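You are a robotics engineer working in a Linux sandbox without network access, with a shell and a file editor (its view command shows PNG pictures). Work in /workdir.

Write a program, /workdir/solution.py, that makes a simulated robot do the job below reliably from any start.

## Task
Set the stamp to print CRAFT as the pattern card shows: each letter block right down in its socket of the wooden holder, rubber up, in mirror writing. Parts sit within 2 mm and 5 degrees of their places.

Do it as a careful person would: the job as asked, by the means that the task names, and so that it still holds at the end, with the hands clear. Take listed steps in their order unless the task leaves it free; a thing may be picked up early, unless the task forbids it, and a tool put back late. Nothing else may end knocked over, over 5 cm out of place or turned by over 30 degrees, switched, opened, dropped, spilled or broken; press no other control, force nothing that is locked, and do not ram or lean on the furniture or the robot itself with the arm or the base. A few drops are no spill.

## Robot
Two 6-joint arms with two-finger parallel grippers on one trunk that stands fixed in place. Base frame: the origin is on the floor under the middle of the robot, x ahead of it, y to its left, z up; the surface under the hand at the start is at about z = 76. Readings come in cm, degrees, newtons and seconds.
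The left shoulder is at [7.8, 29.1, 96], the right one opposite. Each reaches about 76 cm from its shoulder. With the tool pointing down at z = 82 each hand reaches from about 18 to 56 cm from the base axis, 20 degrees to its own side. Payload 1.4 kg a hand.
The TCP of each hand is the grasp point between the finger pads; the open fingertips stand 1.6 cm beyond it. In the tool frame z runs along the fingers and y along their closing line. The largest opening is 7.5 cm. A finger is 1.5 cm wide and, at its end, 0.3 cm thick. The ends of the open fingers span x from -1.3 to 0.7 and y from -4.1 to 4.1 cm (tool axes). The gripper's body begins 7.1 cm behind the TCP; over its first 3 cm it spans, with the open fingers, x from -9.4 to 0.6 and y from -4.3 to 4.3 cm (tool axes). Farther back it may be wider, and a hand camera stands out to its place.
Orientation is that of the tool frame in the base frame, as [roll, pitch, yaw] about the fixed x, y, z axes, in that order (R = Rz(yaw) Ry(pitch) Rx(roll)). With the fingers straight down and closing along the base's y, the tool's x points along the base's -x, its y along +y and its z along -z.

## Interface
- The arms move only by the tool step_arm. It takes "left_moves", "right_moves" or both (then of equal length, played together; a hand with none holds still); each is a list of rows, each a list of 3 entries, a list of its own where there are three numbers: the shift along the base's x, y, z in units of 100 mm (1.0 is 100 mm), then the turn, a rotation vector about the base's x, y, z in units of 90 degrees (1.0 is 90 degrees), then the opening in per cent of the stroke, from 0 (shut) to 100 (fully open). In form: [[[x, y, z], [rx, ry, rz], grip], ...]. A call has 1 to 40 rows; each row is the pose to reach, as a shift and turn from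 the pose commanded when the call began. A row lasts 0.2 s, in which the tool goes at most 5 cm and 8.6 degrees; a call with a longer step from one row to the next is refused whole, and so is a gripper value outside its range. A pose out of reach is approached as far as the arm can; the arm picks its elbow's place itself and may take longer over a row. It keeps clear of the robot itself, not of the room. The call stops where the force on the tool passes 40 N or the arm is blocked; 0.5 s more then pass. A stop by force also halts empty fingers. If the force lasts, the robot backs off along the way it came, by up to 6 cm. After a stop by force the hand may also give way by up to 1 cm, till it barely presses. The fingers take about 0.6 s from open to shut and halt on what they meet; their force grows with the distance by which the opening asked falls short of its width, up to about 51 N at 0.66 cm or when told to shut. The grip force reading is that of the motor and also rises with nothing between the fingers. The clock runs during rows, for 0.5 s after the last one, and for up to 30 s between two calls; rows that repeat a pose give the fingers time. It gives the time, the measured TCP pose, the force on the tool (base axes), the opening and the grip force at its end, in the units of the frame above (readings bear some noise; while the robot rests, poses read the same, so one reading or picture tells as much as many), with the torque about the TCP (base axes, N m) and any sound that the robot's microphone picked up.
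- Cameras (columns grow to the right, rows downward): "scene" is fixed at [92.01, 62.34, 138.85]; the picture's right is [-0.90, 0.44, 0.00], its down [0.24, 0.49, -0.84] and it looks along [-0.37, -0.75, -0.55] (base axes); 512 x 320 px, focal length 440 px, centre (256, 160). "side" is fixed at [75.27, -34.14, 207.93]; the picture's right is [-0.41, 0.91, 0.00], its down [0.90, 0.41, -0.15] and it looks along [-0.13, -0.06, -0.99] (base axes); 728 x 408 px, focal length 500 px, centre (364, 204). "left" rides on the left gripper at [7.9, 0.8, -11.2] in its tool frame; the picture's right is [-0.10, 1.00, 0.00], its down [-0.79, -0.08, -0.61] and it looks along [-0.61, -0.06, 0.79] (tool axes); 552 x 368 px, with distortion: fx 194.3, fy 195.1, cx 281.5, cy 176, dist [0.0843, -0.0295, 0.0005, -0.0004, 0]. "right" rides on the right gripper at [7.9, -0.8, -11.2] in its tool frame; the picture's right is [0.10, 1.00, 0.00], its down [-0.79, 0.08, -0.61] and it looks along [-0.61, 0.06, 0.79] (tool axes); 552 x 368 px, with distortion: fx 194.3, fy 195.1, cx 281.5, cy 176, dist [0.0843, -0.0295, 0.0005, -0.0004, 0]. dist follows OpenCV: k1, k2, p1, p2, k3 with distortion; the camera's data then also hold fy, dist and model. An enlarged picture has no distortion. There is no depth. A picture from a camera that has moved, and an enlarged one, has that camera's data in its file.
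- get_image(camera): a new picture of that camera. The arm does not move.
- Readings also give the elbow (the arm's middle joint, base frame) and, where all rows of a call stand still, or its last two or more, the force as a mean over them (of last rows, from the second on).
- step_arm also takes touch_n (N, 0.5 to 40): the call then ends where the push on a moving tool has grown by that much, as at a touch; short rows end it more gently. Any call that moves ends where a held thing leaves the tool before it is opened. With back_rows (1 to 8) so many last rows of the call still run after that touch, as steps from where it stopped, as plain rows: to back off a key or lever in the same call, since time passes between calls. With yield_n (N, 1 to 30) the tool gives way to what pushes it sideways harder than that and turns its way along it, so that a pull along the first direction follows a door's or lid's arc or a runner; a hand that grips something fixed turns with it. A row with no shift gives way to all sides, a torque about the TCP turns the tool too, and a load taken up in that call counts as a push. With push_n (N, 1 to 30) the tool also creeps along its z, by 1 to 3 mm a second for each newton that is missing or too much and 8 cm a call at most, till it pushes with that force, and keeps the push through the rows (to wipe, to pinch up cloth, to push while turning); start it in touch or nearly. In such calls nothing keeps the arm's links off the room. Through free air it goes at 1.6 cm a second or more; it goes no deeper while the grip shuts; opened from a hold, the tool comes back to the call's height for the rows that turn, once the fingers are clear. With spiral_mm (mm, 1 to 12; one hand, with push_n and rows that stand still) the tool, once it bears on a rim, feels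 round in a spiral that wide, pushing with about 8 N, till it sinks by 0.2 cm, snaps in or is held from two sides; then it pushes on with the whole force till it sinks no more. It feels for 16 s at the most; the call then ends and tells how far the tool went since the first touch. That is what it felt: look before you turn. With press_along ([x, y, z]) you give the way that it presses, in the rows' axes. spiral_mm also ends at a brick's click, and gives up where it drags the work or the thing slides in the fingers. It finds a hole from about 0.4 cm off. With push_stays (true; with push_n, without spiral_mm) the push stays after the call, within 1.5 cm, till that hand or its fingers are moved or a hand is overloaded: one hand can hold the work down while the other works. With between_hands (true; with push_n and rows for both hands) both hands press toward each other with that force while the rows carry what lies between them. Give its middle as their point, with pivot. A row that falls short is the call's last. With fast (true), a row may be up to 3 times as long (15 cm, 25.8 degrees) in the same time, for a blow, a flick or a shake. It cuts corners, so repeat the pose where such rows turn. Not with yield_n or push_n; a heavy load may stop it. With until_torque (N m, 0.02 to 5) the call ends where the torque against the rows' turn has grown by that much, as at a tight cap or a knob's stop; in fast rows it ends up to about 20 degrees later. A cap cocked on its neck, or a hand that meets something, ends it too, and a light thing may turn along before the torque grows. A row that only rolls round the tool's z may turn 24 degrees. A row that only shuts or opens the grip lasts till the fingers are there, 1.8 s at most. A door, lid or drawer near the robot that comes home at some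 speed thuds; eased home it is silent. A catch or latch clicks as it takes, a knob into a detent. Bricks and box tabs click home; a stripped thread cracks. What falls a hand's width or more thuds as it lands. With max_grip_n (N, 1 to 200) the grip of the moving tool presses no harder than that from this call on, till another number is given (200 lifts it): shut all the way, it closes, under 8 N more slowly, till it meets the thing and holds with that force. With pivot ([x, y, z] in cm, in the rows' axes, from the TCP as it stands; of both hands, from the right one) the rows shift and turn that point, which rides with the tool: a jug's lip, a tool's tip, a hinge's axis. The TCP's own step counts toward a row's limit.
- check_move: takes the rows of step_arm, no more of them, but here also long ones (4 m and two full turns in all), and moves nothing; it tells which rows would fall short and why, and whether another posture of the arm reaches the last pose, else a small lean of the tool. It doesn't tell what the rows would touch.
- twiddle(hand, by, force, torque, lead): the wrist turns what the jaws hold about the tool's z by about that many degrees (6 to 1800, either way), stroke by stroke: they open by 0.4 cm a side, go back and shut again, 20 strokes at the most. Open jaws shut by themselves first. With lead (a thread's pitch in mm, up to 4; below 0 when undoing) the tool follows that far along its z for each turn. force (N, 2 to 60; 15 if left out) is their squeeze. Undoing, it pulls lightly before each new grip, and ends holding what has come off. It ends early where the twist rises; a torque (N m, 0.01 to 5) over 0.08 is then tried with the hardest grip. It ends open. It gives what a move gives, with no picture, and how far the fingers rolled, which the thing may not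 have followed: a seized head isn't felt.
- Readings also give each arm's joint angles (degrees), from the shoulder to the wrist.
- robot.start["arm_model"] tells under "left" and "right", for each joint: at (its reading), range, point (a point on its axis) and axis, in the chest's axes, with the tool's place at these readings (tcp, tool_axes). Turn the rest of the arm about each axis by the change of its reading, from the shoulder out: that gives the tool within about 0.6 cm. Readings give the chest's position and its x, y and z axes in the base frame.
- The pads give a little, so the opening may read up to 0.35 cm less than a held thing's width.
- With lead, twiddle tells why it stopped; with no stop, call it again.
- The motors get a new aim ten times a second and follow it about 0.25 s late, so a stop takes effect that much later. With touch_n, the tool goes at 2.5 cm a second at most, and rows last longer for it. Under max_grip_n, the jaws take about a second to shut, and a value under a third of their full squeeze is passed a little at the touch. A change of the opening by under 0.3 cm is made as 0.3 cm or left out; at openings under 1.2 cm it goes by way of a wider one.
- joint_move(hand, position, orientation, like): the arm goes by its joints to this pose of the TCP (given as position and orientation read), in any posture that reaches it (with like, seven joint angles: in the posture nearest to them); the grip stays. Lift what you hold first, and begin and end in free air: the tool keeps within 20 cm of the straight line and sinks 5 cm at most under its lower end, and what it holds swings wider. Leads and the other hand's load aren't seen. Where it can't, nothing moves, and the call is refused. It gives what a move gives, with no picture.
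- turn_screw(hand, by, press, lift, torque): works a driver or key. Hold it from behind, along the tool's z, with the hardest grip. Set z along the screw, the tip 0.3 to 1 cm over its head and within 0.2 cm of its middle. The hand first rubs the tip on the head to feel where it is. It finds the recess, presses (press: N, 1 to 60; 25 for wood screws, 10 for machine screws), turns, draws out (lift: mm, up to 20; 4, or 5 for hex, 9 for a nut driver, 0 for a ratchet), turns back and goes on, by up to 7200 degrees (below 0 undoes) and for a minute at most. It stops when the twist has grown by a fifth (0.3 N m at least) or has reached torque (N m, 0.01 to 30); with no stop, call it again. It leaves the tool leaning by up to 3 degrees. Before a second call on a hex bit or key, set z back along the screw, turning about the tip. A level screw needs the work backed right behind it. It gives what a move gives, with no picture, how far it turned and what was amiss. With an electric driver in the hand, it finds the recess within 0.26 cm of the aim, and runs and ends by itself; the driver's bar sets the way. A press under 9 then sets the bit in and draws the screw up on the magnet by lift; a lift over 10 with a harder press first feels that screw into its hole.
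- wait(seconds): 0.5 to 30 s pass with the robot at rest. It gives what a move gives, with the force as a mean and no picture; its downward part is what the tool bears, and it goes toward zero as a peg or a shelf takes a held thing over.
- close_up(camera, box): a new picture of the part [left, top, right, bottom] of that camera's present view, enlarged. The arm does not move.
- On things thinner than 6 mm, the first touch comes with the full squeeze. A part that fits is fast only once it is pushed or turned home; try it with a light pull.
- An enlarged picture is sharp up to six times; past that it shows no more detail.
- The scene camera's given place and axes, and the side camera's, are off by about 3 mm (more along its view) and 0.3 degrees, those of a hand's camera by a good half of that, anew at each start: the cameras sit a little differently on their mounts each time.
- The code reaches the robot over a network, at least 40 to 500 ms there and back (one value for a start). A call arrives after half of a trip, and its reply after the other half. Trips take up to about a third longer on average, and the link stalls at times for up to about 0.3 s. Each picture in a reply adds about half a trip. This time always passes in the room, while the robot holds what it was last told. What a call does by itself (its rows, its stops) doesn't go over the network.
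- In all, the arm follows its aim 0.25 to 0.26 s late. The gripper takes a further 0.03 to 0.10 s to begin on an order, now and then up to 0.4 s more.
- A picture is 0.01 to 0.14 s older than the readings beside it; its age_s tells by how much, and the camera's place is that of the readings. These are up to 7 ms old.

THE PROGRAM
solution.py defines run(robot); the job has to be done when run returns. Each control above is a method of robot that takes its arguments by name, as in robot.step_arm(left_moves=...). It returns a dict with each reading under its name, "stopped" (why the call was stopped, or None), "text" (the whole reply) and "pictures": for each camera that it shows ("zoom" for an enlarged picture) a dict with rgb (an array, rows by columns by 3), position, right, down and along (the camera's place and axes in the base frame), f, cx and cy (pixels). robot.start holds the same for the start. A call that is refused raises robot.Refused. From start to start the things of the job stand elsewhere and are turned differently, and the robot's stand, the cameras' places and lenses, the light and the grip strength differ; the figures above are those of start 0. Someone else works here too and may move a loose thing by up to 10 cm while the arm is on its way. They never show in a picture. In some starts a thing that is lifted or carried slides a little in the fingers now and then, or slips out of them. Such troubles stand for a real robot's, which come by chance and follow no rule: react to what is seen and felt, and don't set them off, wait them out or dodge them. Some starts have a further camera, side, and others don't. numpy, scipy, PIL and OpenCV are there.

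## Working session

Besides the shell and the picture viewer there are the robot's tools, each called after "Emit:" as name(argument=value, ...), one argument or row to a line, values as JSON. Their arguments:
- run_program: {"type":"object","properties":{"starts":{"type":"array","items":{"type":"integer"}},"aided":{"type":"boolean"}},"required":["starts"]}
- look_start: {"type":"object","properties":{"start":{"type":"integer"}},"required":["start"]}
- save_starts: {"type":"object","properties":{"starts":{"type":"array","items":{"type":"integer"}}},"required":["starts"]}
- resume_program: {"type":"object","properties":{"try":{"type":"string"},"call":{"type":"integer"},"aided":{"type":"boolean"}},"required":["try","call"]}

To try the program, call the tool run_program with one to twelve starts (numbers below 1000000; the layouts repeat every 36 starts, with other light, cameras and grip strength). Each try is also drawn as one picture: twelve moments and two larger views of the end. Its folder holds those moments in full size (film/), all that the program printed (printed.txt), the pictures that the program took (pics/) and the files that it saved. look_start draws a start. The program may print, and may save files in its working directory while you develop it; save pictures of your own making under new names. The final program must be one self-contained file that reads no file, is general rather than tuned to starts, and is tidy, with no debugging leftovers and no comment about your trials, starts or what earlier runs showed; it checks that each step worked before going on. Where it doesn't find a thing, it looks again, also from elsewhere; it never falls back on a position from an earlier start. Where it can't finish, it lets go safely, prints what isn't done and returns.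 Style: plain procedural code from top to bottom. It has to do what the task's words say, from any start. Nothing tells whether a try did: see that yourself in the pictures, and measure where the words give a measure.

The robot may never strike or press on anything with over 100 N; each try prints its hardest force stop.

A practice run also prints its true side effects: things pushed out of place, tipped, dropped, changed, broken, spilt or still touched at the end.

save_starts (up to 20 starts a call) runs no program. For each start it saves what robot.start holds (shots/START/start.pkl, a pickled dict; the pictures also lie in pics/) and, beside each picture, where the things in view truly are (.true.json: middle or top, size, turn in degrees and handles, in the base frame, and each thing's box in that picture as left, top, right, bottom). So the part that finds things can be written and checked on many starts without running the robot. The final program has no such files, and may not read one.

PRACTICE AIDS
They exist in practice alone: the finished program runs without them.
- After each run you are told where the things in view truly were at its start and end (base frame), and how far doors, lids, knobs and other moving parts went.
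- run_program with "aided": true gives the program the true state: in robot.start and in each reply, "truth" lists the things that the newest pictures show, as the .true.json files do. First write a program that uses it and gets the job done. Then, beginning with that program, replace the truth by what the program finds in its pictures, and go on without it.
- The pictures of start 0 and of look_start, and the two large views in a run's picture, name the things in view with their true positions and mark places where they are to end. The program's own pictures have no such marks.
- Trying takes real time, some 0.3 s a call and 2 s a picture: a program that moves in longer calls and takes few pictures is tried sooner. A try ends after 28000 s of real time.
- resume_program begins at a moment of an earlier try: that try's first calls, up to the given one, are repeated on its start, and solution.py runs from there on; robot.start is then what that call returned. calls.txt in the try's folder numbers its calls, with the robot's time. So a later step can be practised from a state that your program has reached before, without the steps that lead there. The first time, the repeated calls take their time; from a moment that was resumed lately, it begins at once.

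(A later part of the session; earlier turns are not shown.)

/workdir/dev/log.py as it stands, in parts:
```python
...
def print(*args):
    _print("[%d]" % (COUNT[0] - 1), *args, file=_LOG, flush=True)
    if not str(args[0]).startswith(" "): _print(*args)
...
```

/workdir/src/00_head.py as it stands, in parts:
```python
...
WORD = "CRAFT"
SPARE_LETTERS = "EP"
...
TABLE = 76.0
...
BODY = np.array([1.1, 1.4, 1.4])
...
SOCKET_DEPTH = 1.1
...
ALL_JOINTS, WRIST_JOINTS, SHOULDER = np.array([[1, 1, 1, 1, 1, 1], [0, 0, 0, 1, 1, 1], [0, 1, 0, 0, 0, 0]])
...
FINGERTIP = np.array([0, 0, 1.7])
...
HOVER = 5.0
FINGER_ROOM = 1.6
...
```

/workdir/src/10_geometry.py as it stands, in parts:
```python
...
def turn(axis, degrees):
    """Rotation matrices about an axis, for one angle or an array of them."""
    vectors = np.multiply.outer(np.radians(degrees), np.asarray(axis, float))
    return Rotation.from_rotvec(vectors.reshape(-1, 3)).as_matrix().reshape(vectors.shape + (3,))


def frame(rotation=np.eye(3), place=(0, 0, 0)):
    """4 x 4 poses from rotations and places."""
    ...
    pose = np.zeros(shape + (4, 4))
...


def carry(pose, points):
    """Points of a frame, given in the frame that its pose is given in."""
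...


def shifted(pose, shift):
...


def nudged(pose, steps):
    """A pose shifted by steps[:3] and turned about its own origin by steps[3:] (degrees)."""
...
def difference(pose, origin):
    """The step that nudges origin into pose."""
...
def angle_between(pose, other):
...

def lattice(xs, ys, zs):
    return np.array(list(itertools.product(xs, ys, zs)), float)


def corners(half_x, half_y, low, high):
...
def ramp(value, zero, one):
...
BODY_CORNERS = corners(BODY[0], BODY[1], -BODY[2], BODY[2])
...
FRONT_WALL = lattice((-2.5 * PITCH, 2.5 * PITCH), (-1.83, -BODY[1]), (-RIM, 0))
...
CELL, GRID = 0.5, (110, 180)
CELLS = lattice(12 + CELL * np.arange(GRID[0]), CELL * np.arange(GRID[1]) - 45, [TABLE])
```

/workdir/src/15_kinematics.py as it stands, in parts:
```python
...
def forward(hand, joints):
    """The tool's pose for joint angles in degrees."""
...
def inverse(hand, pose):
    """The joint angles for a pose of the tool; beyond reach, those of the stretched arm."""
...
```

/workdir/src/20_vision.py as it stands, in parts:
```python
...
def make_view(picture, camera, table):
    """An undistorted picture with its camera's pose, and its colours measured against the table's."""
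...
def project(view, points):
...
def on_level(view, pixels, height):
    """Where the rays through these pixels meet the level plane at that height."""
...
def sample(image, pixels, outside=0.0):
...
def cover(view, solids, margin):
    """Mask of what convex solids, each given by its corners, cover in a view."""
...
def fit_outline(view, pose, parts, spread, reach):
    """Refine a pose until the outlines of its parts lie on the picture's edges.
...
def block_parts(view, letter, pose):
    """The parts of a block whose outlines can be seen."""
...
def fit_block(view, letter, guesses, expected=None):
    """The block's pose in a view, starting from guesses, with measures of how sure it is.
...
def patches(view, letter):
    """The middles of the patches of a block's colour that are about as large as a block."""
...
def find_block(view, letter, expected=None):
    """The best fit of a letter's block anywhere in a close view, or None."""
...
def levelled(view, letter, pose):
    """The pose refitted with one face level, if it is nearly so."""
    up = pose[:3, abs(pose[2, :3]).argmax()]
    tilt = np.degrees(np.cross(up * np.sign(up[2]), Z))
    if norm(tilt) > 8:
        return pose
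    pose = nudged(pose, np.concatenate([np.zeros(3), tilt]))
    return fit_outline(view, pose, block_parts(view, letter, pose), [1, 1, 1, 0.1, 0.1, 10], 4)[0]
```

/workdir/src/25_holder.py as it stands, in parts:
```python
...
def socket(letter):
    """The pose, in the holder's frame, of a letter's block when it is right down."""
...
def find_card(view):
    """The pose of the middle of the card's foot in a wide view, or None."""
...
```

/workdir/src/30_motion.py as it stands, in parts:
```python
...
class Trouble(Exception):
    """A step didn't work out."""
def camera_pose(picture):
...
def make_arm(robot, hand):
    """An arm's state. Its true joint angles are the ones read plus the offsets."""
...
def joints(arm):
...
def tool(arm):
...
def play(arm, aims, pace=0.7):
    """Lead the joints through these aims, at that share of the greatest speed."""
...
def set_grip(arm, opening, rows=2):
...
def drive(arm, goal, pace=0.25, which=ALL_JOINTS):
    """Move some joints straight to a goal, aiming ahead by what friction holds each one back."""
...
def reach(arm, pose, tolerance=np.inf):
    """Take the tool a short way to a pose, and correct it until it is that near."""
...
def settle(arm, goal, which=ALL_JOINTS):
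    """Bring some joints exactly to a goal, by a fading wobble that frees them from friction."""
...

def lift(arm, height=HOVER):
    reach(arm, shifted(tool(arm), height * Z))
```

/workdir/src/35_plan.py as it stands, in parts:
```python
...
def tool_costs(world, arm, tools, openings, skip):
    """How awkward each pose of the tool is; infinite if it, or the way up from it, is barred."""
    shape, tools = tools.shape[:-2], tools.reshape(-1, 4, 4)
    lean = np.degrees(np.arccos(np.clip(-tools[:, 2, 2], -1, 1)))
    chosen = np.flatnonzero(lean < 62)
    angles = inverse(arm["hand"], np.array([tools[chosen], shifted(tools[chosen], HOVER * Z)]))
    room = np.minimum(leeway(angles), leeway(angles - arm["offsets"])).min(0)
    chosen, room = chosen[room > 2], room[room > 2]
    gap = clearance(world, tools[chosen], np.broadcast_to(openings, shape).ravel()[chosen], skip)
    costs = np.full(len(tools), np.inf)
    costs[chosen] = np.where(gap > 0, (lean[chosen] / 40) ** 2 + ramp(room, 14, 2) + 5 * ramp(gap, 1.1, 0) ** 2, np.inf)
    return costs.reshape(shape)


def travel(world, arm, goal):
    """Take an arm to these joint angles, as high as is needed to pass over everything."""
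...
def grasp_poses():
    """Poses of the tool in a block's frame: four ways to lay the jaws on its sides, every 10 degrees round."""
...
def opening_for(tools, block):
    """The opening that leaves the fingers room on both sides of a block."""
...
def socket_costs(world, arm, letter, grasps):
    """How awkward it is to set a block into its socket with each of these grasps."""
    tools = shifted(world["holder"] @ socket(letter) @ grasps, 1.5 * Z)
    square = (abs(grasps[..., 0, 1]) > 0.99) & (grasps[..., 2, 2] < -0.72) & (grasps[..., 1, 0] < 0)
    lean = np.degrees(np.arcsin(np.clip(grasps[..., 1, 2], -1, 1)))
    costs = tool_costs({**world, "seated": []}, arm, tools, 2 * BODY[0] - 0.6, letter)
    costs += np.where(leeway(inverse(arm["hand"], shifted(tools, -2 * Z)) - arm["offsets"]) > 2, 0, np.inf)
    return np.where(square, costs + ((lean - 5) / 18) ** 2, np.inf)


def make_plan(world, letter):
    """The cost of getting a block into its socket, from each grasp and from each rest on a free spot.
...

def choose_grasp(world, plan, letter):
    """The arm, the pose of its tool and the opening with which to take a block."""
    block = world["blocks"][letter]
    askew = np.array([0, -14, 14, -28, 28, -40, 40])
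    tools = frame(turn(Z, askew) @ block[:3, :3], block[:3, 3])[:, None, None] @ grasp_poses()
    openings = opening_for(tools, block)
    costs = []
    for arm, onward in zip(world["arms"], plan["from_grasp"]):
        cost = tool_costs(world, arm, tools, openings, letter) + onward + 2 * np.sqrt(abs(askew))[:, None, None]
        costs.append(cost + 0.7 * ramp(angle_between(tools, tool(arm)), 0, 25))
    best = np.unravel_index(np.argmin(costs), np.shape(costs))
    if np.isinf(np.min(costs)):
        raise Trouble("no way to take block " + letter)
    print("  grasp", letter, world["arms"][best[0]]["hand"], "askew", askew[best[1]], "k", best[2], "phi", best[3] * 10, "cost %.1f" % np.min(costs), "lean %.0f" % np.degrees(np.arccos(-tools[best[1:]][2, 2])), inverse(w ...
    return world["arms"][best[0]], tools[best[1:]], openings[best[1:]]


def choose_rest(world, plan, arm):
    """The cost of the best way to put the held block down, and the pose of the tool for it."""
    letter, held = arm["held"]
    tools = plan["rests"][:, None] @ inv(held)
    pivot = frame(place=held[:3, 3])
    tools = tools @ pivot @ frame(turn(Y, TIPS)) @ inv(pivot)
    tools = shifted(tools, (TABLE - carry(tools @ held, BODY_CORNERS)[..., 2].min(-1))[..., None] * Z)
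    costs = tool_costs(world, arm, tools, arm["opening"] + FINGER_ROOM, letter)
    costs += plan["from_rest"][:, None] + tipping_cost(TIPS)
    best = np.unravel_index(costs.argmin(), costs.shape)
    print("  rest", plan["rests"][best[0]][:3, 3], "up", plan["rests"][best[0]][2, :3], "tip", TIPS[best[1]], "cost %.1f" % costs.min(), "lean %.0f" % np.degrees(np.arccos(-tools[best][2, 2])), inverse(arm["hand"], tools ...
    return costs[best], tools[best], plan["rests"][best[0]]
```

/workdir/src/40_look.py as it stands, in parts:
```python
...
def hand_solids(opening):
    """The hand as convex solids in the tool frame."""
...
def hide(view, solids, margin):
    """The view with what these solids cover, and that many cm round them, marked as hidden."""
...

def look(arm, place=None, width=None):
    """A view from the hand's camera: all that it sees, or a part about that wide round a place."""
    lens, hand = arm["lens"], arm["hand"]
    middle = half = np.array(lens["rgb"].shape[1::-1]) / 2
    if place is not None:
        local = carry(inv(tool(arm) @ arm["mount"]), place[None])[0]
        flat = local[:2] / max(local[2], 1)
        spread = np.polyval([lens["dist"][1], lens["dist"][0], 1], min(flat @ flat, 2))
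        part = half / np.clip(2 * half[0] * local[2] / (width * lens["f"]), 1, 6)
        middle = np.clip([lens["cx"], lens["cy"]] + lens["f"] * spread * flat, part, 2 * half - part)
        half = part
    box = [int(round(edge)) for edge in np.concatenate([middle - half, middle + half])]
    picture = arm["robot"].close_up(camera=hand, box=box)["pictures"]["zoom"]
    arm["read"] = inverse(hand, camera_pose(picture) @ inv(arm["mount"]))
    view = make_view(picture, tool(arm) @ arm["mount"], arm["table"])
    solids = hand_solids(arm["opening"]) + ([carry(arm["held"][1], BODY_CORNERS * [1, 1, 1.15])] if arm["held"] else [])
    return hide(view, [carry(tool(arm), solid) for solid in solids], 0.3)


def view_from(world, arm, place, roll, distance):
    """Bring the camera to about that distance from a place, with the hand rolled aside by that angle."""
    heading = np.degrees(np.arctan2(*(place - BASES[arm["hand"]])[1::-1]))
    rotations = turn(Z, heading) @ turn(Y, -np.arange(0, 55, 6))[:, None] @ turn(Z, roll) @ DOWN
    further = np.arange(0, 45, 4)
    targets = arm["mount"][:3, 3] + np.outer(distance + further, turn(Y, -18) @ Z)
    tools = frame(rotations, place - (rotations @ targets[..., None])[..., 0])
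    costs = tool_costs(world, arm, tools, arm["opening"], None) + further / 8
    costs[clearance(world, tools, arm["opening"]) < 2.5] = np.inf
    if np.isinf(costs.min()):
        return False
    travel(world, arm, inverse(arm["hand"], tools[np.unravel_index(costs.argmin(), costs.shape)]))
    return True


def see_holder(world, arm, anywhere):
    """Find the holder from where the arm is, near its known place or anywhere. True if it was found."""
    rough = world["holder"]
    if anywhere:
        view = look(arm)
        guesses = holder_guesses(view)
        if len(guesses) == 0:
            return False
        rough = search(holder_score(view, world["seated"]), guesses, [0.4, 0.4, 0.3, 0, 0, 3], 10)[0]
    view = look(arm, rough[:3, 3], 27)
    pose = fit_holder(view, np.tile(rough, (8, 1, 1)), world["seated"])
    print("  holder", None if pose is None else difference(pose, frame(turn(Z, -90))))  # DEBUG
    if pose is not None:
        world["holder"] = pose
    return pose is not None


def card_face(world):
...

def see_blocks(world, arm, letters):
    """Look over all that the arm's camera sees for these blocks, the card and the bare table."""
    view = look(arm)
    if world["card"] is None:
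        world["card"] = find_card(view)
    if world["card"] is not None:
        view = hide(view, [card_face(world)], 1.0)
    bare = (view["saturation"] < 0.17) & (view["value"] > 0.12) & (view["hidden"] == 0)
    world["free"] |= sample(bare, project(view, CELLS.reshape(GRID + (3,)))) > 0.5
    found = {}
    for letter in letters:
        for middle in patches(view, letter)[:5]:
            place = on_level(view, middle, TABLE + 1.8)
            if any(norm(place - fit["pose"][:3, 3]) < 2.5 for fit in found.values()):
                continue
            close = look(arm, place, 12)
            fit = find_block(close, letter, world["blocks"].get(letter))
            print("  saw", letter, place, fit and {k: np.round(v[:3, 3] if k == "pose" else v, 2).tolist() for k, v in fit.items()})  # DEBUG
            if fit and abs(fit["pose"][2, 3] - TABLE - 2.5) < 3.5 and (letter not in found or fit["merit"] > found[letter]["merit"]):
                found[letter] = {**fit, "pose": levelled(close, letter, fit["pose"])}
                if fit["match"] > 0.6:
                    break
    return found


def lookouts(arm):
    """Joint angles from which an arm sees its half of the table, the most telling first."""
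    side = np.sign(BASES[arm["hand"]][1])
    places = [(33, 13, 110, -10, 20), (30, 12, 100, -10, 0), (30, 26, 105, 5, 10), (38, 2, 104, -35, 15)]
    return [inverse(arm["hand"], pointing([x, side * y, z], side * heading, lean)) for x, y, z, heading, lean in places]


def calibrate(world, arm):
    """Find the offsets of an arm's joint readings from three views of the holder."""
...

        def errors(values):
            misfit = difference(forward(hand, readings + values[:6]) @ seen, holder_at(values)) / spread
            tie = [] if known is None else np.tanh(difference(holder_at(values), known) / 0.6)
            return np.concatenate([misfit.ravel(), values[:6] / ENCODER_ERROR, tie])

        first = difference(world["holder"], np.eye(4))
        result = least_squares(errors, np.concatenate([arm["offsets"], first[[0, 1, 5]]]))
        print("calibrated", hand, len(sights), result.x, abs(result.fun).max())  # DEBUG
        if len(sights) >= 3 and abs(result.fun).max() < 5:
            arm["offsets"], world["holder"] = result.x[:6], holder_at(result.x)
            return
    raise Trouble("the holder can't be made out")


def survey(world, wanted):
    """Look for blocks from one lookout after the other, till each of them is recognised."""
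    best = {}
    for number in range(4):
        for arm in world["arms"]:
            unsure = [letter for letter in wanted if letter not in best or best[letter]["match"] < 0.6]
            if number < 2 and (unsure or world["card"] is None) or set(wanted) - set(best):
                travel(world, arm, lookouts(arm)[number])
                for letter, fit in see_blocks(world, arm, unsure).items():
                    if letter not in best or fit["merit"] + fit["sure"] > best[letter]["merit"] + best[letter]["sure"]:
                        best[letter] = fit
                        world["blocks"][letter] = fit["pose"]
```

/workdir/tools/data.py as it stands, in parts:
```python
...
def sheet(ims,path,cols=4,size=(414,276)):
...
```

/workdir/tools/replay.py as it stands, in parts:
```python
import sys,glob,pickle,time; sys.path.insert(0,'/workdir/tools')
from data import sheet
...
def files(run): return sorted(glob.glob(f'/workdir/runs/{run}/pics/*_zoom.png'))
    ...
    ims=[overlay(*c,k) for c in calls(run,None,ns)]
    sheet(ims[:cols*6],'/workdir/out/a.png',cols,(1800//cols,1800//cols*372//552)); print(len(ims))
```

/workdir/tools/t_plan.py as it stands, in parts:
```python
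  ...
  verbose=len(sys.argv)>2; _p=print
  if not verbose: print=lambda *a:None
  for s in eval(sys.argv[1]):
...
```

```bash
cd /workdir && cat out/p0.txt out/p1.txt | grep -E "FAIL|LOOP|missing|\*" | cut -c1-150; cat out/p0.txt out/p1.txt | grep -E "^(9|12|14|16|19|21|26) " | cut -c1-150
```

```text
9 C:r40 r10>10(0.1) | R: FAIL | A:l40 r10>10(0.1) | F:l20 r10>10(0.1) | T:l30>30(2.5) 4.0s
31 C:r0 r10>10(0.2) | R:r*50 r10>10(0.1) | A:l0 r10>10(0.1) | F:r10>10(0.1) | T:l20 r10>10(0.1) 2.2s
9 C:r40 r10>10(0.1) | R: FAIL | A:l40 r10>10(0.1) | F:l20 r10>10(0.1) | T:l30>30(2.5) 4.0s
12 C:r10>10(0.1) | R:r30>30(2.5) | A:l50 r10>10(0.1) | F:r10>10(0.1) | T:l30 r10>10(0.2) 2.0s
14 C:l0 l30 r0>-0(0.1) | R:r10>10(0.1) | A:l20 r0>-0(0.1) | F:l0 r0>-0(0.1) | T:l0 r0>-0(0.1) 5.2s
16 C:r10>10(0.1) | R:r50 r10>10(0.1) | A:l30 r10>10(0.1) | F:l0 r10>10(0.1) | T:r30>30(2.5) 4.2s
19 C:r0 r50 rnan>-0(0.1) | R:r30>30(2.5) | A:l0 r0>-0(0.1) | F:l0 r0>-0(0.1) | T:r20>20(0.9) 3.0s
21 C:r30 r0>-0(0.1) | R:r0>-0(0.1) | A:l20 r0>-0(0.1) | F:l50 r0>-0(0.1) | T:r10>10(0.1) 7.9s
26 C:r10>10(0.1) | R:r30 r10>10(0.1) | A:l40 r0>-0(0.2) | F:r0>-0(0.1) | T:r20>20(0.9) 3.9s
```

```bash
cd /workdir && python3 - <<'E'
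s=open('src/35_plan.py').read()
s=s.replace('np.array([tools[chosen], shifted(tools[chosen], HOVER * Z)])','np.array([tools[chosen], above(tools[chosen])])')
a=s.index('def choose_grasp'); b=s.index('def choose_rest')
s=s[:a]+'''def choose_grasp(world, plan, letter):
    """The arm, the pose of its tool and the opening with which to take a block.

    A block that is hard to get at may be taken askew, or by the very tips of the fingers.
    """
    block = world["blocks"][letter]
    askew, tilt, short = lattice((0, -14, 14, -28, 28), (0, 3), (0, 0.5, 0.9)).T
    tools = frame(turn(Z, askew) @ block[:3, :3], block[:3, 3])[:, None, None] @ grasp_poses()
    tools = tools @ (frame(place=FINGERTIP) @ frame(turn(Y, -tilt), np.outer(short, -Z)) @ frame(place=-FINGERTIP))[:, None, None]
    openings = opening_for(tools, block)
    costs = []
    for arm, onward in zip(world["arms"], plan["from_grasp"]):
        cost = tool_costs(world, arm, tools, openings, letter) + onward
        costs.append(cost + (1.5 * np.sqrt(abs(askew)) + tilt / 3 + 6 * short)[:, None, None]
                     + ramp(angle_between(tools, tool(arm)), 0, 25))
    best = np.unravel_index(np.argmin(costs), np.shape(costs))
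    if np.isinf(np.min(costs)):
        raise Trouble("there is no way to take block " + letter)
    print("  grasp", letter, world["arms"][best[0]]["hand"], "askew/tilt/short", askew[best[1]], tilt[best[1]], short[best[1]], "k", best[2], "phi", best[3] * 10, "cost %.1f" % np.min(costs), inverse(world["arms"][best[0]]["hand"], tools[best[1:]]).round())  # DEBUG
    return world["arms"][best[0]], tools[best[1:]], openings[best[1:]]


'''+s[b:]
s=s.replace('''"lean %.0f" % np.degrees(np.arccos(-tools[best][2, 2])), inverse(arm["hand"], tools[best]))''','''inverse(arm["hand"], tools[best]).round())''')
s=s.replace('((lean - 5) / 18) ** 2','((lean - 5) / 14) ** 2')
open('src/35_plan.py','w').write(s)
s=open('src/30_motion.py').read()
s=s.replace('''def lift(arm, height=HOVER):
    reach(arm, shifted(tool(arm), height * Z))
''','''def above(pose, height=HOVER):
    """A pose of the tool raised by that much, and drawn back a little if it leans."""
    return shifted(pose, height * (Z - 0.3 * pose[..., :3, 2] * [1, 1, 0]))
''')
open('src/30_motion.py','w').write(s)

s=open('src/40_look.py').read()
a=s.index('def look('); b=s.index('def view_from')
s=s[:a]+'''def look(arm, points=None):
    """A view from the hand's camera: all that it sees, or the part that shows these points."""
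    lens, hand = arm["lens"], arm["hand"]
    middle = half = np.array(lens["rgb"].shape[1::-1]) / 2
    if points is not None:
        local = carry(inv(tool(arm) @ arm["mount"]), points)
        flat = local[:, :2] / np.maximum(local[:, 2:], 1)
        spread = np.polyval([lens["dist"][1], lens["dist"][0], 1], np.minimum((flat ** 2).sum(1, keepdims=True), 2))
        pixels = [lens["cx"], lens["cy"]] + lens["f"] * spread * flat
        part = half * np.clip((np.ptp(pixels, axis=0) / half).max() / 2, 1 / 6, 1)
        middle, half = np.clip((pixels.min(0) + pixels.max(0)) / 2, part, 2 * half - part), part
    box = [int(round(edge)) for edge in np.concatenate([middle - half, middle + half])]
    picture = arm["robot"].close_up(camera=hand, box=box)["pictures"]["zoom"]
    arm["read"] = inverse(hand, camera_pose(picture) @ inv(arm["mount"]))
    view = make_view(picture, tool(arm) @ arm["mount"], arm["table"])
    solids = hand_solids(arm["opening"]) + ([carry(arm["held"][1], BODY_CORNERS * [1, 1, 1.15])] if arm["held"] else [])
    return hide(view, [carry(tool(arm), solid) for solid in solids], 0.3)


def around(place, radius):
    return place + radius * np.vstack([np.eye(3), -np.eye(3)])


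'''+s[b:]
s=s.replace('view = look(arm, rough[:3, 3], 27)','view = look(arm, carry(rough, corners(8.5, 3.2, -2.5, 1)))')
a=s.index('def see_blocks'); b=s.index('def lookouts')
s=s[:a]+'''def see_block(world, arm, letter, place):
    """The fit of a letter's block from a close look at a place, or None."""
    view = look(arm, around(place, 4.5))
    if world["card"] is not None:
        view = hide(view, [card_face(world)], 1.0)
    fit = find_block(view, letter, world["blocks"].get(letter))
    print("  saw", letter, place, fit and "%s up %s " % (fit["pose"][:3, 3], fit["pose"][2, :3]) + " ".join("%s %.2f" % item for item in list(fit.items())[1:]))  # DEBUG
    if fit is None or abs(fit["pose"][2, 3] - TABLE - 3) > 3.5:
        return None
    return {**fit, "pose": levelled(view, letter, fit["pose"])}


def bare(view):
    """Mask of the bare table."""
    return (view["saturation"] < 0.17) & (view["value"] > 0.12) & (view["hidden"] == 0)


def scan(world, arm, letters):
    """Look over all that the arm's camera sees for the card, the bare table and these blocks.

    Returns for each letter the fits that may be its block.
    """
    view = look(arm)
    if world["card"] is None:
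        world["card"] = find_card(view)
    if world["card"] is not None:
        view = hide(view, [card_face(world)], 1.0)
    world["free"] |= sample(bare(view), project(view, CELLS.reshape(GRID + (3,)))) > 0.5
    fits = {letter: [] for letter in letters}
    for letter in letters:
        for middle in patches(view, letter)[:6]:
            fit = see_block(world, arm, letter, on_level(view, middle, TABLE + 1.8))
            fits[letter] += [fit] if fit else []
            if fit and fit["match"] > 0.6:
                break
    return fits


'''+s[b:]
a=s.index('def survey')
s=s[:a]+'''def survey(world, wanted):
    """Look for blocks from one lookout after the other, till each of them is recognised."""
    fits = {letter: [] for letter in wanted}
    for number, arm in itertools.product(range(4), world["arms"]):
        unsure = [letter for letter in wanted if not any(fit["match"] > 0.6 for fit in fits[letter])]
        if (unsure or world["card"] is None) and (number < 2 or not all(fits.values())):
            travel(world, arm, lookouts(arm)[number])
            for letter, more in scan(world, arm, unsure).items():
                fits[letter] += more
                if fits[letter]:
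                    world["blocks"][letter] = max(fits[letter], key=lambda fit: fit["match"] + fit["share"])["pose"]


'''
open('src/40_look.py','w').write(s)
E
cat > src/50_handle.py <<'E'
# ---------------------------------------------------------------- taking and putting down

def fit_held(view, letter, held, mount):
    """The pose of a block between the jaws, in the tool frame, or None."""
    view = {**view, "camera": mount}
    guesses = frame(turn(Y, np.arange(-30, 31, 10))[:, None] @ held[:3, :3], held[:3, 3] + lattice((-1, 0, 1), [0], (-1, 0, 1)) / 2)
    fit = fit_block(view, letter, guesses.reshape(-1, 4, 4), held)
    pose = squared(fit["pose"], Y)
    pose, share = fit_outline(view, pose, block_parts(view, letter, pose), [1, 1, 1, 0.4, 10, 0.4], 4)
    print("  held", letter, difference(pose, held), "free", difference(fit["pose"], pose), "share %.2f" % share, " ".join("%s %.2f" % item for item in list(fit.items())[1:]))  # DEBUG
    return pose if share > 0.4 and fit["score"] > 2 else None


def see_held(arm, covers=()):
    """Check that the block is still between the jaws, and see how it sits there."""
    letter, held = arm["held"]
    pose = None
    if arm["opening"] > 1.6:
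        view = look(arm, around((tool(arm) @ held)[:3, 3], 3.5))
        pose = fit_held({**view, "hidden": cover(view, covers, 3)}, letter, held, arm["mount"])
    if pose is None:
        raise Trouble("block %s is not in the fingers" % letter)
    arm["held"] = letter, pose


def refresh(world, arm, letter):
    """Look closely at a block and at what stands next to it. Returns its fit, or None if it isn't there."""
    place = world["blocks"][letter][:3, 3]
    if norm(np.maximum(abs(carry(inv(world["holder"]), place[None])[0, :2]) - [7, 2], 0)) < 8:
        see_holder(world, arm, False)
    for other, pose in world["blocks"].items():
        fit = other != letter and norm(pose[:3, 3] - place) < 9 and see_block(world, arm, other, pose[:3, 3])
        if fit and fit["match"] > 0.6:
            world["blocks"][other] = fit["pose"]
    fit = see_block(world, arm, letter, place)
    if fit:
        world["blocks"][letter] = fit["pose"]
    return fit


def pick(world, plan, letter):
    """Take a block and lift it. Returns the arm that holds it."""
    hovering = None
    for _ in range(6):
        arm, grasp, opening = choose_grasp(world, plan, letter)
        if arm is hovering and (abs(difference(above(grasp), tool(arm))) < [1.2, 1.2, 1.2, 9, 9, 9]).all():
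            break
        travel(world, arm, inverse(arm["hand"], above(grasp)))
        set_grip(arm, opening)
        hovering = arm
        if not refresh(world, arm, letter):
            raise Trouble("block %s is not where it was" % letter)
    else:
        raise Trouble("block %s can't be made out" % letter)
    if abs(opening - arm["grip"]) > 0.3:
        set_grip(arm, opening)
    reach(arm, above(grasp, 2.8), 0.3)
    reach(arm, grasp, 0.3)
    print("  at grasp", difference(tool(arm), grasp))  # DEBUG
    held = squared(inv(tool(arm)) @ world["blocks"][letter], Y)
    arm["held"] = letter, shifted(held, -held[1, 3] * Y)
    set_grip(arm, 1.6, 5)
    set_grip(arm, 0)
    print("  opening", arm["opening"])  # DEBUG
    reach(arm, above(tool(arm)))
    see_held(arm)
    return arm


def release(arm, opening):
    """Take the strain off the arm, open the jaws and draw them up."""
    play(arm, [joints(arm)] * 2)
    pose = tool(arm)
    set_grip(arm, opening, 4)
    arm["held"] = None
    reach(arm, above(pose))


def put_down(world, plan, arm):
    """Put the held block down on the table, so that it can be taken in a better way."""
    letter = arm["held"][0]
    for _ in range(6):
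        cost, pose, rest = choose_rest(world, plan, arm)
        if np.isinf(cost):
            raise Trouble("there is no room to put block %s down" % letter)
        if (abs(difference(above(pose), tool(arm))) < [1.5, 1.5, 1.5, 12, 12, 12]).all():
            break
        travel(world, arm, inverse(arm["hand"], above(pose)))
        see_held(arm)
    reach(arm, above(pose, 0.8), 0.3)
    for depth in (0.3, 0.7, 1.1, 1.5):
        drive(arm, inverse(arm["hand"], shifted(pose, -depth * Z)), 0.15)
        print("  down", depth, difference(tool(arm), pose))  # DEBUG
        if tool(arm)[2, 3] > pose[2, 3] - depth + 0.45:
            break
    world["blocks"][letter] = rest
    release(arm, arm["opening"] + FINGER_ROOM)
    refresh(world, arm, letter)


# ---------------------------------------------------------------- setting a block into its socket

def see_fit(world, arm, anywhere=False):
    """Look at the holder and the held block. Returns the block's shift and turn from its seat."""
    if not see_holder(world, arm, anywhere) and (anywhere or not see_holder(world, arm, True)):
        raise Trouble("the holder can't be seen")
    see_held(arm, [carry(world["holder"], FRONT_WALL)])
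    letter, held = arm["held"]
    error = difference(inv(world["holder"]) @ tool(arm) @ held, socket(letter))
    print("  fit", error, "opening", arm["opening"])  # DEBUG
    return error


def over_socket(world, arm, height):
    """The pose of the tool that holds the block's foot that high over the rim of its socket."""
    letter, held = arm["held"]
    return world["holder"] @ shifted(socket(letter), (SOCKET_DEPTH + height) * Z) @ inv(held)


def landing(world, arm, angles):
    """Where the block's foot meets the rim, and how it is turned, if only the shoulder moves on from these angles."""
    letter, held = arm["held"]
    path = inv(world["holder"]) @ forward(arm["hand"], angles + np.outer([0, 1], SHOULDER)) @ held
    start, end = difference(path @ frame(place=-BODY[2] * Z), shifted(socket(letter), (SOCKET_DEPTH - BODY[2]) * Z))
    return start + (end - start) * (start[2] + 0.05) / (start[2] - end[2])


def insert(world, arm):
    """Set the held block into its socket and let go of it."""
    hand, letter = arm["hand"], arm["held"][0]
    for _ in range(3):
        travel(world, arm, inverse(hand, over_socket(world, arm, 5.5)))
        if norm(see_fit(world, arm, True)[:2]) < 2.5:
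            break
    for _ in range(4):
        reach(arm, over_socket(world, arm, 2.6), 0.3)
        see_fit(world, arm)
        reach(arm, over_socket(world, arm, 0.6))
        for _ in range(6):
            see_fit(world, arm)
            miss = landing(world, arm, joints(arm))
            print("  landing", miss)  # DEBUG
            if norm(miss[:2]) < 0.05 and abs(miss[5]) < 0.8:
                break
            wrist = least_squares(lambda step: landing(world, arm, joints(arm) + np.append(np.zeros(3), step))[[0, 1, 5]], np.zeros(3)).x
            settle(arm, joints(arm) + np.append(np.zeros(3), wrist), WRIST_JOINTS)
        sink = inverse(hand, over_socket(world, arm, -0.5)) - joints(arm)
        slope = (forward(hand, joints(arm) + SHOULDER) - tool(arm))[2, 3]
        drive(arm, joints(arm) + SHOULDER * (over_socket(world, arm, -0.5) - tool(arm))[2, 3] / slope, 0.1, SHOULDER)
        see_fit(world, arm)
        drive(arm, inverse(hand, over_socket(world, arm, -1.7)), 0.1)
        if see_fit(world, arm)[2] < 0.5:
            break
    else:
        raise Trouble("block %s doesn't go into its socket" % letter)
    release(arm, 2 * BODY[0] + 0.7)
    del world["blocks"][letter]
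    world["seated"].append(letter)
    see_holder(world, arm, False)


E
python3 - <<'E'
s=open('/workdir/src/10_geometry.py').read()
s=s.replace('''def lattice(''','''def squared(pose, direction):
    """The pose turned so that its axis which is nearest to a direction lies right along it."""
    axis = pose[:3, abs(direction @ pose[:3, :3]).argmax()]
    spin = np.cross(axis * np.sign(axis @ direction), direction)
    return nudged(pose, np.append(np.zeros(3), np.degrees(spin / np.sinc(np.arcsin(norm(spin)) / np.pi))))


def lattice(''')
open('/workdir/src/10_geometry.py','w').write(s)
s=open('/workdir/src/20_vision.py').read()
a=s.index('    up = pose[:3, abs(pose[2, :3]).argmax()]')
s=s[:a]+'''    level = squared(pose, Z)
    if angle_between(level, pose) > 8:
        return pose
    return fit_outline(view, level, block_parts(view, letter, level), [1, 1, 1, 0.1, 0.1, 10], 4)[0]


'''
open('/workdir/src/20_vision.py','w').write(s)
E
cat > dev/first.py <<'E'
def run(robot):
    arms=[make_arm(robot,h) for h in ("right","left")]
    world={"arms":arms,"blocks":{},"holder":None,"card":None,"seated":[],"free":np.zeros(GRID,bool)}
    for arm in arms: set_grip(arm,0)
    for arm in arms: calibrate(world,arm)
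    survey(world,list(WORD+SPARE_LETTERS))
    for letter in "CR":
        for _ in range(4):
            plan=make_plan(world,letter)
            arm=pick(world,plan,letter)
            if socket_costs(world,arm,letter,inv(arm["held"][1])[None])[0]<choose_rest(world,plan,arm)[0]:
                insert(world,arm); break
            put_down(world,plan,arm)
E
sed -i 's/^print("calibrated"/print(" calibrated"/; s/ print("calibrated"/ print(" calibrated"/' src/40_look.py
sed -i 's/if not verbose: print=lambda \*a:None/import replay\n  if not verbose: replay.print=lambda *a:None/' tools/t_plan.py
python3 tools/t_plan.py "[9,31]" 2>/dev/null | cut -c1-160; python3 tools/build.py 50 dev/first.py dev/log.py && python3 -c "import solution"; rm -f log.txt
```

```text
9 C:r40 r10>10(0.2) | R:l53 r10>10(0.2) | A:l40 r10>10(0.2) | F:l20 r10>10(0.2) | T:l0 r10>10(0.2) 2.3s
31 C:r0 r10>10(0.2) | R:r40 r10>10(0.2) | A:l0 r10>10(0.2) | F:r10>10(0.2) | T:l20 r10>10(0.2) 1.6s
```

Emit:
run_program(
  starts=[0,7],
  aided=true,
)

```text
start 0: the program crashed; ended at 365 s after 215 calls; force stops 0; side effects: stamp holder is still touched; letter r is still touched; letter c is still touched; picture: runs/011_start0/film.png
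truly, at the start (base frame, cm): stamp holder middle [44.1, -3.9, 77.5], turned -89.0 degrees; red letter block middle [32.1, -1.8, 77.5], turned 83.0 degrees; yellow letter block middle [53.2, 0.6, 77.5], turned -49.0 degrees; blue letter block middle [48.7, 23.3, 78.3], turned 163.0 degrees; green letter block middle [34.6, 11.9, 77.5], turned -167.0 degrees; orange letter block middle [46.5, 18.6, 78.3], turned -96.0 degrees; white letter block middle [40.5, 16.0, 78.3], turned -82.0 degrees; letter board middle [43.5, 16.1, 76.4], turned -88.0 degrees; purple letter block middle [46.5, 13.7, 78.3], turned 2.0 degrees; stamp pattern card middle [43.1, -26.0, 81.5], turned -83.0 degrees; pen cap middle [56.6, 30.6, 76.6], turned -169.0 degrees; felt pen middle [55.6, 35.9, 76.6], turned -169.0 degrees
truly, at the end (base frame, cm): stamp holder middle [44.3, -3.9, 77.5], turned -89.0 degrees; red letter block middle [44.3, -9.4, 79.6], turned -89.0 degrees; yellow letter block middle [44.2, -6.6, 80.4], turned -90.0 degrees; blue letter block middle [48.7, 23.3, 78.3], turned 163.0 degrees; green letter block middle [34.6, 11.9, 77.5], turned -167.0 degrees; orange letter block middle [46.5, 18.6, 78.3], turned -96.0 degrees; stamp pattern card middle [43.1, -26.0, 81.5], turned -83.0 degrees; purple letter block middle [46.5, 13.7, 78.3], turned 2.0 degrees; white letter block middle [40.5, 16.0, 78.3], turned -82.0 degrees; letter board middle [43.5, 16.1, 76.4], turned -88.0 degrees; folded paper strip middle [67.5, -2.7, 76.4], its own corners [[57.0, -5.8, 76.0], [72.1, -3.3, 76.2], [75.2, 0.2, 76.3], [56.7, -3.1, 76.1]], 94% lying open; paper strip middle [72.4, -18.9, 76.1], its own corners [[81.3, -6.8, 76.1], [61.8, -29.4, 76.1], [63.7, -31.1, 76.1],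 [83.1, -8.5, 76.1]], 100% lying open; folded paper strip middle [73.9, 4.5, 76.5], its own corners [[73.3, 12.8, 76.3], [71.9, -3.5, 76.2], [74.9, 0.2, 76.3], [76.6, 15.2, 76.1]], 94% lying open; paper strip middle [71.5, 11.5, 76.1], its own corners [[86.4, 10.8, 76.2], [56.9, 14.7, 76.2], [56.6, 12.0, 76.1], [86.0, 8.2, 76.1]], 100% lying open; paper strip middle [71.8, 12.4, 76.1], its own corners [[86.5, 14.0, 76.3], [56.9, 13.2, 76.1], [57.0, 10.6, 76.1], [86.6, 11.8, 76.2]], 100% lying open; paper strip middle [71.7, 15.2, 76.0], its own corners [[86.5, 16.9, 76.1], [56.8, 16.0, 76.1], [56.9, 13.4, 76.1], [86.6, 14.3, 76.1]], 100% lying open
Traceback (most recent call last):
  File "solution.py", line 1186, in run
    try: _run(robot)
         ~~~~^^^^^^^
  File "solution.py", line 1152, in run
    insert(world,arm); break
    ~~~~~~^^^^^^^^^^^
  File "solution.py", line 1134, in insert
    raise Trouble("block %s doesn't go into its socket" % letter)
<run_path>.Trouble: block R doesn't go into its socket

start 7: the program ran to its end; ended at 240 s after 131 calls; force stops 0; side effects: none; picture: runs/011_start7/film.png
truly, at the start (base frame, cm): stamp holder middle [45.8, -5.6, 77.5], turned -87.0 degrees; red letter block middle [29.4, -2.5, 77.5], turned -142.0 degrees; yellow letter block middle [53.4, -2.6, 77.5], turned -122.0 degrees; blue letter block middle [42.4, 25.2, 78.3], turned -12.0 degrees; green letter block middle [38.4, 20.1, 78.3], turned 163.0 degrees; orange letter block middle [46.7, 18.1, 78.3], turned -97.0 degrees; white letter block middle [40.6, 15.7, 78.3], turned -83.0 degrees; purple letter block middle [46.5, 13.2, 78.3], turned 1.0 degrees; letter board middle [43.6, 15.7, 76.4], turned -89.0 degrees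; stamp pattern card middle [40.6, -31.1, 81.5], turned -79.0 degrees; pen cap middle [57.4, 28.0, 76.6], turned -172.0 degrees; felt pen middle [56.6, 33.4, 76.6], turned -172.0 degrees; folded paper strip middle [66.6, -5.9, 76.4], its own corners [[55.9, -8.4, 76.0], [71.1, -6.6, 76.2], [74.4, -3.3, 76.3], [55.8, -5.7, 76.1]], 94% lying open
truly, at the end (base frame, cm): stamp holder middle [45.7, -6.1, 77.5], turned -87.0 degrees; red letter block middle [46.1, -11.6, 79.5], turned -87.0 degrees; yellow letter block middle [45.9, -8.8, 79.5], turned -87.0 degrees; blue letter block middle [42.4, 25.2, 78.3], turned -12.0 degrees; green letter block middle [38.4, 20.1, 78.3], turned 163.0 degrees; orange letter block middle [46.7, 18.1, 78.3], turned -97.0 degrees; purple letter block middle [46.5, 13.2, 78.3], turned 1.0 degrees; stamp pattern card middle [40.6, -31.1, 81.5], turned -79.0 degrees; folded paper strip middle [66.6, -5.9, 76.4], its own corners [[55.9, -8.4, 76.0], [71.1, -6.6, 76.2], [74.4, -3.3, 76.3], [55.8, -5.7, 76.1]], 94% lying open; white letter block middle [40.6, 15.7, 78.3], turned -83.0 degrees; letter board middle [43.6, 15.7, 76.4], turned -89.0 degrees; paper strip middle [70.7, -22.3, 76.1], its own corners [[80.1, -10.6, 76.1], [59.6, -32.2, 76.1], [61.3, -34.0, 76.1], [81.9, -12.4, 76.1]], 100% lying open; folded paper strip middle [73.3, 1.0, 76.5], its own corners [[73.1, 9.4, 76.3], [71.0, -6.8, 76.2], [74.1, -3.3, 76.3], [76.6, 11.6, 76.1]], 94% lying open; paper strip middle [71.3, 8.1, 76.1], its own corners [[86.1, 6.7, 76.2], [56.9, 12.1, 76.2], [56.4, 9.4, 76.1], [85.6, 4.1, 76.1]], 100% lying open; paper strip middle [71.6, 9.0, 76.1], its own corners [[86.4, 9.9, 76.3], [56.8, 10.5, 76.1], [56.7, 7.9, 76.1], [86.4, 7.7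, 76.2]], 100% lying open; paper strip middle [76.3, -20.4, 76.1], its own corners [[85.8, -8.9, 76.2], [65.0, -30.1, 76.2], [66.9, -31.8, 76.1], [87.7, -10.8, 76.0]], 100% lying open
```

```bash
cd /workdir && grep -vE "holder|saw|held" runs/011_start7/log.txt | cut -c1-130 | head -70; echo; grep -vE "holder|saw|held|landing" runs/011_start0/log.txt | cut -c1-130 | tail -n +3 | head -60
```

```text
[7]  calibrated right 4 [  0.    -0.26   0.15   2.66  -1.04   1.4   44.98  -6.05 -88.66] 1.812928409824316
[15]  calibrated left 4 [  0.21   0.35   0.53   2.83  -0.63  -0.62  44.62  -6.06 -86.4 ] 1.285454465849448
[30]   grasp C right askew/tilt/short 0.0 0.0 0.0 k 1 phi 0 cost 2.0 [ 43.  31.  25. -55.  -0. -94.]
[31]   grasp C right askew/tilt/short 0.0 0.0 0.0 k 1 phi 0 cost 0.2 [ 43.  29.  24. -53.  -0. -96.]
[32]   grasp C right askew/tilt/short 0.0 0.0 0.0 k 1 phi 0 cost 0.1 [ 42.  29.  24. -53.  -0. -96.]
[32]   at grasp [-0.13 -0.02 -0.01  0.15  0.08  0.1 ]
[32]   opening 2.12
[33]   rest [35.5 -9.  77.4] up [0. 0. 1.] tip 0 cost 3.1 [  30.   31.   21.  -51.   -2. -100.]
[36]   fit [-0.24 -0.74  6.21  0.11 -0.02  2.7 ] opening 2.12
[38]   fit [ 0.02 -0.26  3.68 -0.2  -0.57  0.12] opening 2.12
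[40]   fit [ 0.05 -0.41  1.6  -1.45 -0.9   0.21] opening 2.12
[40]   landing [ 0.16 -0.64 -0.05 -2.16 -1.18  0.2 ]
[42]   fit [ 0.03  0.07  1.25  0.29 -0.31 -0.37] opening 2.12
[42]   landing [ 0.07  0.   -0.05  0.04 -0.41 -0.38]
[44]   fit [ 0.13 -0.07  1.25 -1.01 -0.31  0.11] opening 2.12
[44]   landing [ 0.16 -0.17 -0.05 -1.27 -0.41  0.1 ]
[46]   fit [ 0.12 -0.03  1.01 -1.08 -0.02 -0.  ] opening 2.12
[46]   landing [ 0.11 -0.04 -0.05 -1.02  0.   -0.  ]
[48]   fit [ 0.01 -0.02  1.02 -0.7  -0.05 -0.04] opening 2.12
[48]   landing [ 0.   -0.02 -0.05 -0.67 -0.04 -0.04]
[50]   fit [ 0.01 -0.05  0.63 -1.51  0.07  0.47] opening 2.12
[52]   fit [ 0.01 -0.04  0.02 -0.61  0.42  0.29] opening 2.12
[53]   grasp R right askew/tilt/short 0.0 0.0 0.0 k 1 phi 340 cost 2.8 [ 32.  69. -49. -28. -18. -65.]
[55]   grasp R right askew/tilt/short 0.0 0.0 0.0 k 1 phi 340 cost 2.5 [ 32.  70. -54. -25. -18. -65.]
[55]   at grasp [ 0.14  0.3   0.29  0.51 -0.52 -0.03]
[55]   opening 2.12
[56]   rest [36.  -1.  77.4] up [0. 0. 1.] tip 0 cost 3.6 [ 41.  34.  14. -63.  17.  47.]
[59]   fit [ 0.06 -0.27  6.38 -1.46 -0.39  0.14] opening 2.12
[61]   fit [ 0.07 -0.33  3.71 -0.33  0.1   0.11] opening 2.12
[63]   fit [ 0.03 -0.41  1.47 -1.24 -0.32 -0.06] opening 2.12
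[63]   landing [ 0.13 -0.59 -0.05 -1.74 -0.6  -0.06]
[65]   fit [-0.05  0.14  1.53  1.11  0.04 -0.08] opening 2.12
[65]   landing [ 0.05  0.   -0.05  0.54 -0.28 -0.08]
[67]   fit [ 0.02 -0.1   0.65 -0.9  -0.63  0.21] opening 2.12
[69]   fit [ 0.02 -0.09  0.12 -0.73 -0.46  0.21] opening 2.12

[31]   grasp C right askew/tilt/short 0.0 0.0 0.0 k 3 phi 0 cost 3.6 [ 43.  42.   3. -45.   0. -52.]
[32]   grasp C right askew/tilt/short 0.0 0.0 0.0 k 3 phi 0 cost 3.1 [ 43.  40.   4. -44.   0. -51.]
[32]   at grasp [-0.05  0.14  0.05  0.19  0.04  0.13]
[32]   opening 2.11
[33]   rest [ 30.  -14.5  77.4] up [0. 0. 1.] tip 0 cost 3.1 [ 39.  20.  38. -58.   2.  71.]
[33]   rest [ 30.  -14.5  77.4] up [0. 0. 1.] tip 0 cost 3.1 [ 39.  20.  38. -58.   2.  71.]
[34]   rest [ 30.  -14.5  77.4] up [0. 0. 1.] tip 0 cost 3.1 [ 39.  20.  38. -58.   2.  71.]
[34]   down 0.3 [-0.48 -0.19 -0.26 -0.63  0.78  0.16]
[34]   down 0.7 [-0.45 -0.2  -0.28 -0.62  0.78  0.16]
[34]   down 1.1 [-0.45 -0.19 -0.31 -0.59  0.69  0.16]
[35]   grasp C right askew/tilt/short 0.0 0.0 0.0 k 1 phi 0 cost 1.1 [ 24.  17.  42. -60.   0. -94.]
[36]   grasp C right askew/tilt/short 0.0 0.0 0.0 k 1 phi 0 cost 0.1 [ 24.  17.  42. -60.   0. -93.]
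[36]   at grasp [-0.25  0.04 -0.1  -0.09  0.49  0.19]
[36]   opening 2.11
[37]   rest [ 30.  -14.5  77.4] up [0. 0. 1.] tip 0 cost 3.1 [ 26.  18.  40. -58.  -3. -96.]
[40]   fit [ 0.35  0.    6.06 -0.08 -1.05  1.55] opening 2.11
[42]   fit [ 0.12 -0.11  3.63 -0.19 -0.31  0.32] opening 2.11
[44]   fit [ 0.06 -0.18  1.6   0.32 -0.49  0.13] opening 2.11
[46]   fit [-0.01 -0.19  1.22 -0.56 -0.74  0.04] opening 2.11
[48]   fit [-0.02  0.21  1.09  0.7  -0.04  0.02] opening 2.11
[50]   fit [-0.01 -0.06  1.09 -0.81 -0.2   0.12] opening 2.11
[52]   fit [-0.1   0.2   0.95  0.56  0.24 -0.06] opening 2.11
[54]   fit [ 0.02 -0.15  1.08 -0.58 -0.79 -0.02] opening 2.11
[56]   fit [ 0.01 -0.11  0.91 -0.6  -0.83 -0.12] opening 2.11
[58]   fit [-0.05 -0.04  0.04 -0.02  0.16  0.33] opening 2.11
[59]   grasp R right askew/tilt/short 0.0 0.0 0.0 k 1 phi 340 cost 2.6 [ 33.  67. -45. -42.   3.   7.]
[61]   grasp R right askew/tilt/short 0.0 0.0 0.0 k 1 phi 340 cost 1.7 [ 33.  68. -48. -40.   2.   7.]
[61]   at grasp [-0.1  -0.16 -0.15 -0.26  0.    0.14]
[61]   opening 2.14
[62]   rest [ 30.5 -20.5  77.4] up [0. 0. 1.] tip 10 cost 3.7 [ 20.  16.  44. -59. -11. -91.]
[65]   fit [ 0.13  0.11  6.47 -1.08 -0.74 -0.07] opening 2.14
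[67]   fit [ 0.17 -0.03  3.74 -0.16 -0.29 -0.13] opening 2.14
[69]   fit [ 0.12 -0.1   1.83  0.18 -0.22 -0.2 ] opening 2.14
[71]   fit [-0.11  0.02  1.32 -2.02  0.05  0.05] opening 2.14
[73]   fit [-0.09  0.17  1.33 -1.47 -0.12 -0.02] opening 2.11
[75]   fit [ 0.02  0.    0.83 -0.22 -0.33  0.2 ] opening 2.11
[77]   fit [ 0.01 -0.02  0.86 -1.93 -0.45 -0.08] opening 2.11
[79]   fit [ 0.13  0.22  3.49 -0.61  0.3   0.02] opening 2.11
[81]   fit [ 0.15 -0.07  1.82  0.26 -0.1  -0.3 ] opening 2.11
[83]   fit [-0.07 -0.22  1.4   0.63  0.15  0.22] opening 2.11
[85]   fit [-0.06  0.02  1.32  1.18 -0.12  0.01] opening 2.11
[87]   fit [ 0.06 -0.07  0.84  0.75 -0.16  0.35] opening 2.11
[89]   fit [ 0.04 -0.1   0.86  0.69 -0.33  0.18] opening 2.11
[91]   fit [-0.01 -0.23  3.08  1.67 -0.36  0.46] opening 2.11
[93]   fit [ 0.17 -0.45  1.61 -2.76 -0.68 -0.12] opening 2.11
[95]   fit [-0.16  0.5   1.75 -0.99  0.22 -0.21] opening 2.11
[97]   fit [-0.26  0.34  1.72 -1.48  0.53 -0.05] opening 2.11
[99]   fit [-0.19  0.37  1.78 -1.54  0.35  0.16] opening 2.11
[101]   fit [-0.16  0.28  1.73 -1.73  0.35  0.04] opening 2.11
[103]   fit [ 0.02 -0.03  0.84 -2.66 -0.51 -0.12] opening 2.11
[105]   fit [ 0.02 -0.08  0.86 -0.55  0.03 -0.07] opening 2.11
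[107]   fit [0.01 0.19 3.39 2.25 0.34 0.  ] opening 2.11
[109]   fit [-0.1  -0.2   1.73 -2.31 -0.35  0.19] opening 2.11
[111]   fit [-0.25  0.34  1.84 -1.13  0.08  0.15] opening 2.11
[113]   fit [-0.28  0.46  1.75 -1.17 -0.17 -0.02] opening 2.11
[115]   fit [-0.17  0.24  1.71 -1.76 -0.51  0.14] opening 2.11
[117]   fit [-0.03 -0.1   0.92 -2.87 -1.6  -0.35] opening 2.11
[119]   fit [0.04 0.   0.85 0.75 0.83 0.22] opening 2.11
```

```bash
cd /workdir && cat > tools/show.py <<'E'
import sys; sys.path.insert(0,'/workdir/tools')
from replay import *
# show.py cols gain run:n,n,n run:n ...   raw pictures by view number
cols=int(sys.argv[1]); gain=float(sys.argv[2]); ims=[]
for a in sys.argv[3:]:
    run,ns=a.split(':')
    for n in eval('['+ns+']'):
        im=cv2.imread(files(run)[n])[:,:,::-1]; im=np.uint8(255*(im/255.)**(1/gain)).copy(); cv2.putText(im,str(n),(5,25),0,.8,(255,255,255),2); ims.append(im)
w=min(1800//cols,740); sheet(ims,'/workdir/out/a.png',cols,(w,w*372//552))
E
python3 tools/show.py 3 1.6 011_start0:74,75,76,77,118,119 011_start7:66,67,69
```

```text
(no output)
```

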